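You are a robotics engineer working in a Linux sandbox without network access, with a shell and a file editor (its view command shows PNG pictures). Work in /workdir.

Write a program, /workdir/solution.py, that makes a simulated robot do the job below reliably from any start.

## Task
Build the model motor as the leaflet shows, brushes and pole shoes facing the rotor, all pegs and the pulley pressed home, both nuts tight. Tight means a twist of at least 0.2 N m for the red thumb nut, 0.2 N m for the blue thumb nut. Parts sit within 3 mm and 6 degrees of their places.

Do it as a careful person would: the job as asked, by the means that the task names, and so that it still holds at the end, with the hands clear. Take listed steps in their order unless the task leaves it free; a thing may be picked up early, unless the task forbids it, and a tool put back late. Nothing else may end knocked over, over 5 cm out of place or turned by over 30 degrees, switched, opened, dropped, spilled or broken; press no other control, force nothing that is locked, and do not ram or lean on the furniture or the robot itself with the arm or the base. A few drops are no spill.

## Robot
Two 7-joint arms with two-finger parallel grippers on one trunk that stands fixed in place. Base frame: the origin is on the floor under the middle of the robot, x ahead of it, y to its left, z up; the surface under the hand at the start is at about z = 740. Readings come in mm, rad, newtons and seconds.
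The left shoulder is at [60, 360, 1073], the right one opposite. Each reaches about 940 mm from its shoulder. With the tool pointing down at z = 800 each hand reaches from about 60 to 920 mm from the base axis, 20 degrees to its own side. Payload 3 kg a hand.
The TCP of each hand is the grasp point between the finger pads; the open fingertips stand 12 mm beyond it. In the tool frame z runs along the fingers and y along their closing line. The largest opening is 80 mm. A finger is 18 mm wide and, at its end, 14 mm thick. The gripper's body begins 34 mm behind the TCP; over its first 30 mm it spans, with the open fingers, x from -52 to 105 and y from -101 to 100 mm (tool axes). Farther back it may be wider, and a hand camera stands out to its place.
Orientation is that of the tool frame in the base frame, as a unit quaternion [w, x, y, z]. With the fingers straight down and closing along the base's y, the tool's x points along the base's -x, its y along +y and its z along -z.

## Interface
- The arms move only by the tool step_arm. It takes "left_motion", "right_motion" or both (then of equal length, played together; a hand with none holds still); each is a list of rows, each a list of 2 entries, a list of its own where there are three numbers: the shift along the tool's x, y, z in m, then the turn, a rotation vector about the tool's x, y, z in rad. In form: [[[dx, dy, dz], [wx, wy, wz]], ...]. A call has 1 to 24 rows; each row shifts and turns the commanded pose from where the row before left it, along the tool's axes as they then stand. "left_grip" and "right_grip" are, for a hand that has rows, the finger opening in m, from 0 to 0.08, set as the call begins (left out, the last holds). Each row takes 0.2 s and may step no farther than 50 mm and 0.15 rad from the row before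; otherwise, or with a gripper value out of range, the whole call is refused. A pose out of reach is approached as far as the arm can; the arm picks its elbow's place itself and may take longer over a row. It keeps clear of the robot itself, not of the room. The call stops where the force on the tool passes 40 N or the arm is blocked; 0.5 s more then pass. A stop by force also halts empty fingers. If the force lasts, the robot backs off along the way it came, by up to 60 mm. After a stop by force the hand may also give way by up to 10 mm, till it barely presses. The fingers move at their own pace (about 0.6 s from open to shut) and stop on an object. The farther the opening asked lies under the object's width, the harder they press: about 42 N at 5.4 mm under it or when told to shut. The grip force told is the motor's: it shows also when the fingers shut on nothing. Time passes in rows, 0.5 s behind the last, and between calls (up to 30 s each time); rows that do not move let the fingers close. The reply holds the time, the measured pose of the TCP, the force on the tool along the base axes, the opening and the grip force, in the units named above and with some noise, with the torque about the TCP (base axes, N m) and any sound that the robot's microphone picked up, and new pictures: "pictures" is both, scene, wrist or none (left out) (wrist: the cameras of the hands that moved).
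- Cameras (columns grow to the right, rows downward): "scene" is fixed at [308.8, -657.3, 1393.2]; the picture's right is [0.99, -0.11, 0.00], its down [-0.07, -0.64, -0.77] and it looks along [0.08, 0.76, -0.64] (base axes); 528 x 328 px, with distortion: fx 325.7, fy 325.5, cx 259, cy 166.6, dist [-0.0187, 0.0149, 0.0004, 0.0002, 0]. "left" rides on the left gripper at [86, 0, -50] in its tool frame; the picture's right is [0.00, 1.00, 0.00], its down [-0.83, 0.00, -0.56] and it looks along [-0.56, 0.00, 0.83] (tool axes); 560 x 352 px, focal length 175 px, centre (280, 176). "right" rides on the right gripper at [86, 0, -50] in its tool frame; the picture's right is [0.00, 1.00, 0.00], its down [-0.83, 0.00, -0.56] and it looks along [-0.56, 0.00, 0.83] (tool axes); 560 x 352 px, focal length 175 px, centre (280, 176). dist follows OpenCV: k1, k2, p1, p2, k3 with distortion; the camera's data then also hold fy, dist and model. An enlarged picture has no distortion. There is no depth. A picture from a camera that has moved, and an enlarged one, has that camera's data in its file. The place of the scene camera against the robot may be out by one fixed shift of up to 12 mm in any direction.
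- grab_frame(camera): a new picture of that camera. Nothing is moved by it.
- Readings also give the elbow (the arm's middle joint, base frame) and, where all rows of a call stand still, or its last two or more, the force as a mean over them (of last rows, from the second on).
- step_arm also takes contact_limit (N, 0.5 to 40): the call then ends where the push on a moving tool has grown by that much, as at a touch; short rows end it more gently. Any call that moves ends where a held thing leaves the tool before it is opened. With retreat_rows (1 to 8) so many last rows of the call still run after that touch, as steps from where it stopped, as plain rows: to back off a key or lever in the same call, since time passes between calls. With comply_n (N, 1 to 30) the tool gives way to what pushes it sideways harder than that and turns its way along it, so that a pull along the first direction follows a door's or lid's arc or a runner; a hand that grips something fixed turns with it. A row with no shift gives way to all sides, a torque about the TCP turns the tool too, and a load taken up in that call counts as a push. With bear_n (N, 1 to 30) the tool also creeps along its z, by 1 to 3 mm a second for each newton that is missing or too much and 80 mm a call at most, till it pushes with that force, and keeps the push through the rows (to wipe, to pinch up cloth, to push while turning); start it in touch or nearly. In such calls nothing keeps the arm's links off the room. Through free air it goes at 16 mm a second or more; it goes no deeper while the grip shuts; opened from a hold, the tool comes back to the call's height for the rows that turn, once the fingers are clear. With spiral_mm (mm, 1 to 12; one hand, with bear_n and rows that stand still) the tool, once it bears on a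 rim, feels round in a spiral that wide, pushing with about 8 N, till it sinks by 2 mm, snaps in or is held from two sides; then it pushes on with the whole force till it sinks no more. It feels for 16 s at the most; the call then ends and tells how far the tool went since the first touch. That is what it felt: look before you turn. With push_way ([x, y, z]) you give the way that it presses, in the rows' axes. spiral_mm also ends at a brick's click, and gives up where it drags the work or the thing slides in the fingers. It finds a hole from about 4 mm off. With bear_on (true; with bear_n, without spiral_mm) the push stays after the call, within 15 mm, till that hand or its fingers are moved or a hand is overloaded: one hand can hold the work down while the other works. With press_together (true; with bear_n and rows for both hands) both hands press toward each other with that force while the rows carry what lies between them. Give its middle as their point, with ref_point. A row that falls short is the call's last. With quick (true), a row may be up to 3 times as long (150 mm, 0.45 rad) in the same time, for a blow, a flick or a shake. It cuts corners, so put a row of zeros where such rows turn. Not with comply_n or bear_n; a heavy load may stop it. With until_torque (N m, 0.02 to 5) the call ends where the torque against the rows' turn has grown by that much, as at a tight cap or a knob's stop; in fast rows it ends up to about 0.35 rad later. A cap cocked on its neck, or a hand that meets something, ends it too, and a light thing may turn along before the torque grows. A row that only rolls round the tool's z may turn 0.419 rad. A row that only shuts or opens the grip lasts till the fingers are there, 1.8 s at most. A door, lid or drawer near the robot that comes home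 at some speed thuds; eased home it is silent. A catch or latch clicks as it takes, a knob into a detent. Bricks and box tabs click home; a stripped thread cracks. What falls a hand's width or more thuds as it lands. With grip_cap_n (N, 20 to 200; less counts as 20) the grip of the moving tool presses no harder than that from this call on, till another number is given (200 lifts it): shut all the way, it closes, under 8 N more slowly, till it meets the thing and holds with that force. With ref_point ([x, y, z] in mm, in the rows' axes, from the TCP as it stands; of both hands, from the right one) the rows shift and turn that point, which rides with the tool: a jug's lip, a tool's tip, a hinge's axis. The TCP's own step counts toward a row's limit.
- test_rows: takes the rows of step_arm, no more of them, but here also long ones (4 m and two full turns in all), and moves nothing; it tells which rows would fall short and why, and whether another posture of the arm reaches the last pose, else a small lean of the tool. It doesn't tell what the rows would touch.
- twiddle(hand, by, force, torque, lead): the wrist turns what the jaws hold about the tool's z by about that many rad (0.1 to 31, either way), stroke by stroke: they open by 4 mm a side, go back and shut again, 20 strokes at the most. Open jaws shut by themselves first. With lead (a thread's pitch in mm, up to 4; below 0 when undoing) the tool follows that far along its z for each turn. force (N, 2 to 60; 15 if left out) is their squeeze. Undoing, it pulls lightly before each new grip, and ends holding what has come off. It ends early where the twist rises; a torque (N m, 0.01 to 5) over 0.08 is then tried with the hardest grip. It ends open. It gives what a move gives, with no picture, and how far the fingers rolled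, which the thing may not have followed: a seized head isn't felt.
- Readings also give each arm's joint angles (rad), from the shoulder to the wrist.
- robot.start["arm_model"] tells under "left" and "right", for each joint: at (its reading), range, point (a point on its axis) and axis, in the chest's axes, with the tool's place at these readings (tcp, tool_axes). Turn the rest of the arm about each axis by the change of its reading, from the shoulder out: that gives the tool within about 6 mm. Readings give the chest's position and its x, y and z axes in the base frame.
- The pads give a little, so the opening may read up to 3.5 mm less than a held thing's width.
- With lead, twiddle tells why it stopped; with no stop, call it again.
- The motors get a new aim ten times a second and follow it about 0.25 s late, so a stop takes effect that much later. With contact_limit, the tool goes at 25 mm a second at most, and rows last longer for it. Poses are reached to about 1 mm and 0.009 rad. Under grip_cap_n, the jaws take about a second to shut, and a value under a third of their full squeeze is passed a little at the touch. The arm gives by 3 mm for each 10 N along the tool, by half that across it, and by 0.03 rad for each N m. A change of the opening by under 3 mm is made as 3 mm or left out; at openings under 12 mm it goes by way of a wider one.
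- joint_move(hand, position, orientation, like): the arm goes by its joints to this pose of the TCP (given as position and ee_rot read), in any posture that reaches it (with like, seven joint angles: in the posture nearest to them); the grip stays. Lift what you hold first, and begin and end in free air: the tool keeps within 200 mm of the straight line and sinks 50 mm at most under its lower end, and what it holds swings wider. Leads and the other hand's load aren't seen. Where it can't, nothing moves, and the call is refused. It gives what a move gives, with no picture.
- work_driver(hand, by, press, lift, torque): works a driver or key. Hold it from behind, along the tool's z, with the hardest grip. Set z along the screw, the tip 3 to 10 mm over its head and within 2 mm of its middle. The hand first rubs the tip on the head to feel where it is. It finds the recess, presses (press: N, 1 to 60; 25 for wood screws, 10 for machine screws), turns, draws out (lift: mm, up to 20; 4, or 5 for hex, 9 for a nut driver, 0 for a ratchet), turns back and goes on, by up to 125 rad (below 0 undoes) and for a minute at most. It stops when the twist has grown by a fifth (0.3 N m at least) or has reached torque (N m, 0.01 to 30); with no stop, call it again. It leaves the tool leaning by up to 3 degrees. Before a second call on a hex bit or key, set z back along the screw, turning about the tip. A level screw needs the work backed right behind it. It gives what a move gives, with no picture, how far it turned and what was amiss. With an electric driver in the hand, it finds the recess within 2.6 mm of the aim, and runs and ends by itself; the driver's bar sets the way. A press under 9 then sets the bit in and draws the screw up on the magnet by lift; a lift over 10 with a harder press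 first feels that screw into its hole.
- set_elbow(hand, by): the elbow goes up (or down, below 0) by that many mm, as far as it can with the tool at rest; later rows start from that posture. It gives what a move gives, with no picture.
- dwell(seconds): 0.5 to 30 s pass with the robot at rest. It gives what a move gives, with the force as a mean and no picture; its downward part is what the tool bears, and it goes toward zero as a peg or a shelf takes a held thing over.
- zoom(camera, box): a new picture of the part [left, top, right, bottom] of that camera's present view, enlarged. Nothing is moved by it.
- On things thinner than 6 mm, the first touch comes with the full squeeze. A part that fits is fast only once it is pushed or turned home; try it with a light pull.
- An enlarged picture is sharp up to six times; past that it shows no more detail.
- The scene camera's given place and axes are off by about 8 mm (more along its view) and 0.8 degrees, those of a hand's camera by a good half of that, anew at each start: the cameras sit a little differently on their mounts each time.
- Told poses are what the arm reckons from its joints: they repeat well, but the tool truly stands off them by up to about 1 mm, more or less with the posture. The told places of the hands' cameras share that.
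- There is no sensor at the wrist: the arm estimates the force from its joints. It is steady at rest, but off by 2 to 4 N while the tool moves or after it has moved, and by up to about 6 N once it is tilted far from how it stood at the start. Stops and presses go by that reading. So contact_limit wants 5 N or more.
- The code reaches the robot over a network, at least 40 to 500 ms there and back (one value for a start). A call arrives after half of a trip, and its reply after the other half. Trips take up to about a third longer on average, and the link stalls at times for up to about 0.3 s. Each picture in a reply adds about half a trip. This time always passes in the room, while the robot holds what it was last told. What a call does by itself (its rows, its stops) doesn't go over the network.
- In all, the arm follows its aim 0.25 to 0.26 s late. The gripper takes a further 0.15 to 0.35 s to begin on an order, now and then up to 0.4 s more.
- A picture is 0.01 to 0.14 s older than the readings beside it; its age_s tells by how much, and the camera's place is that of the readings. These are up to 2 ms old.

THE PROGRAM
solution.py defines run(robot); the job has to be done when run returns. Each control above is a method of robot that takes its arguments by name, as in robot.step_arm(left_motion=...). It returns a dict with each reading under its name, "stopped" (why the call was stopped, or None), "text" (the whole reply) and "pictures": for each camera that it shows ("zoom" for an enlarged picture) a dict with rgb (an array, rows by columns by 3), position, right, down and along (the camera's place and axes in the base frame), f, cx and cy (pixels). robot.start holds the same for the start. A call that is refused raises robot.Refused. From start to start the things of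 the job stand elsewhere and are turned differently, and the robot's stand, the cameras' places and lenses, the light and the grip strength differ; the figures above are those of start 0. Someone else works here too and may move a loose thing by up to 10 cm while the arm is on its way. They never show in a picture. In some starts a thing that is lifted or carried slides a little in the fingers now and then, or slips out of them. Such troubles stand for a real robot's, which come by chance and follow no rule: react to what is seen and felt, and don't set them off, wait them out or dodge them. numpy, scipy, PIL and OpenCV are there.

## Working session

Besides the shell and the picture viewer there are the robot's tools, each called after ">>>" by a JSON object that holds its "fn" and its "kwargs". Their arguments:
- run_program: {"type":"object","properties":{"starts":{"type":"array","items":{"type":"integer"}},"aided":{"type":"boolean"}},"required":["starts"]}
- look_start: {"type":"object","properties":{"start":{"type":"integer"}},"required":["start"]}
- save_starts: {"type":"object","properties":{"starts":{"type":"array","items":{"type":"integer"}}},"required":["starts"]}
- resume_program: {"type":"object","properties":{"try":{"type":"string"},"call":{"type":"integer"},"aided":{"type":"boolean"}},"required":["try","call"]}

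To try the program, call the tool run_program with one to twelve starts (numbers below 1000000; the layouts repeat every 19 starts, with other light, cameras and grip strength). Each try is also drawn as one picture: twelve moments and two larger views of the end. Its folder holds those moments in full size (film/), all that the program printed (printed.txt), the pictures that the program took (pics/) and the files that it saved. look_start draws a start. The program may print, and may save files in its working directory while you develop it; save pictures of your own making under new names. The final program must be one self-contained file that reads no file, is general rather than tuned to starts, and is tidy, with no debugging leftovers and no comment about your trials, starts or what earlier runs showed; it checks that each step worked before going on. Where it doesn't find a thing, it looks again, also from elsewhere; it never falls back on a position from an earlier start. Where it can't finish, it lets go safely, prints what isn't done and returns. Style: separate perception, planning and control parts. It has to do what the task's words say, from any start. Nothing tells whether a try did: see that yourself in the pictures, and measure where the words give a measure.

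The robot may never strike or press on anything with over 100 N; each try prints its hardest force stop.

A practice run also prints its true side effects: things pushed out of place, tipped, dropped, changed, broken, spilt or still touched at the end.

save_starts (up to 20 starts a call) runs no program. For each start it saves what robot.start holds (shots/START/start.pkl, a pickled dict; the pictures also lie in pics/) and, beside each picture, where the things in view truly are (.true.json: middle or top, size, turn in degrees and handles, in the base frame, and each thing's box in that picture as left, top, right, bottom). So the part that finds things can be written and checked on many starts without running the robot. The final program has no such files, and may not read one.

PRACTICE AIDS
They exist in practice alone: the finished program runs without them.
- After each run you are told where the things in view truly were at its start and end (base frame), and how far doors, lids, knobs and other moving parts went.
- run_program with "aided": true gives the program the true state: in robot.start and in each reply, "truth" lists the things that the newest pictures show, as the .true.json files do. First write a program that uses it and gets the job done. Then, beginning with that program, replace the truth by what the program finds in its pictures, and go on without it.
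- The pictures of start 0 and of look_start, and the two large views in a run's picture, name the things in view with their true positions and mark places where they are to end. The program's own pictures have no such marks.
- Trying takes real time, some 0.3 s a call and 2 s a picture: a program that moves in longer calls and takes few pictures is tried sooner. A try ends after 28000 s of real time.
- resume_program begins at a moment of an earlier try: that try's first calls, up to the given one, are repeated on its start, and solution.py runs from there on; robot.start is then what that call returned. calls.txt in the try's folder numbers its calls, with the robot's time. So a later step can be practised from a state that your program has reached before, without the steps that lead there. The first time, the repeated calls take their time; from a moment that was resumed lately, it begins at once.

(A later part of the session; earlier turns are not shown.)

View /workdir/tmp/end061.png

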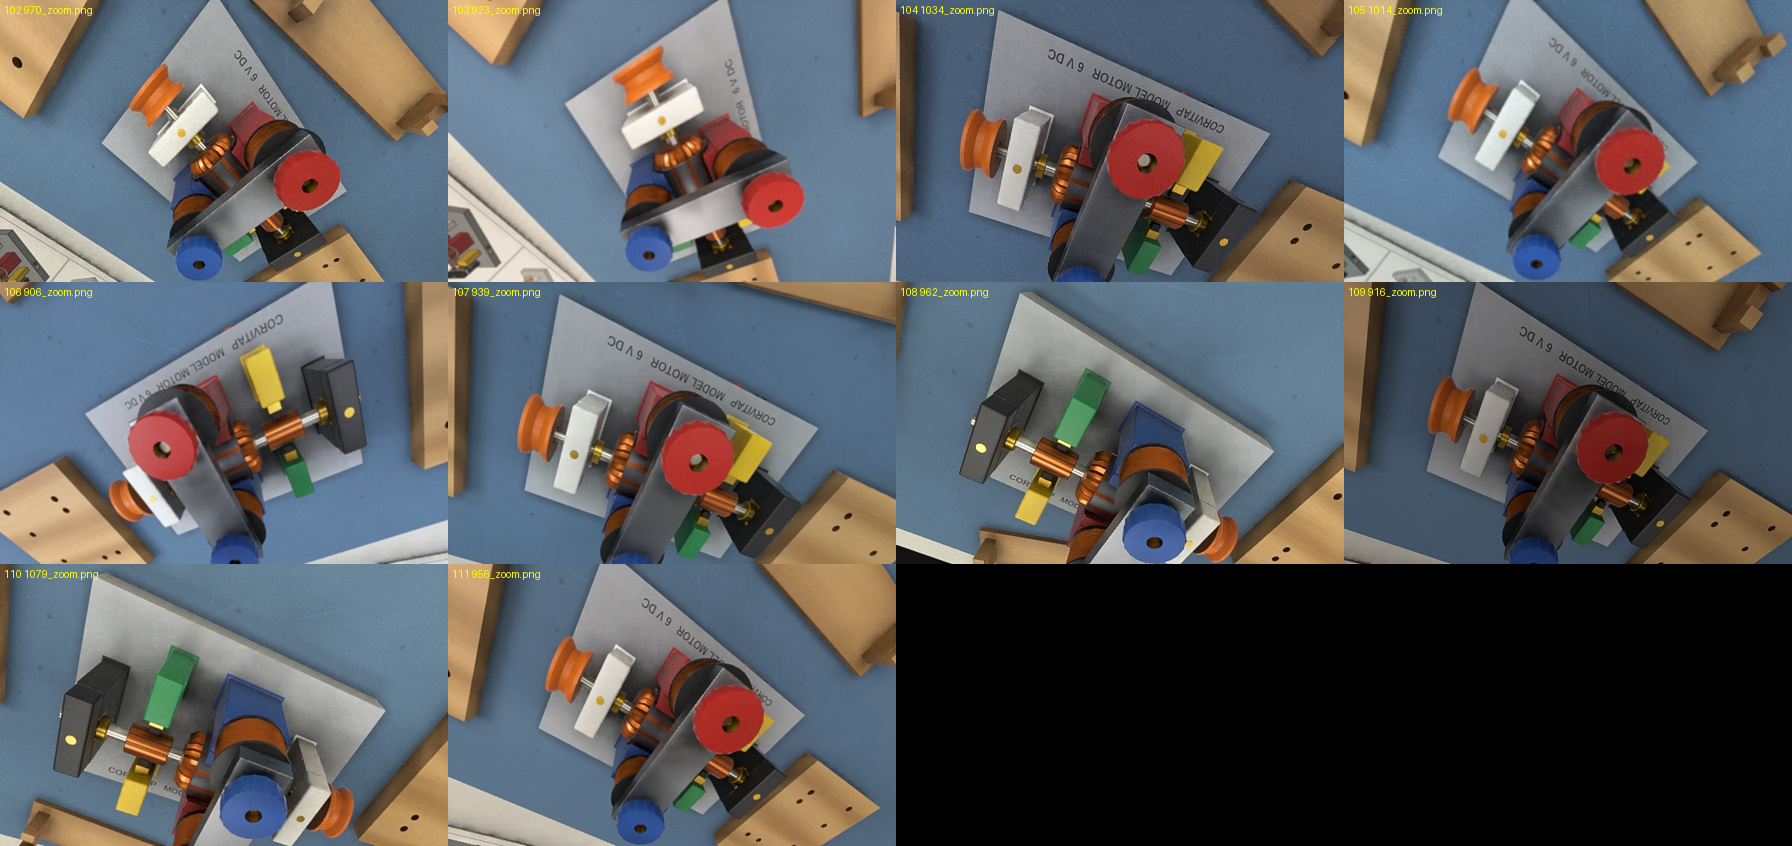

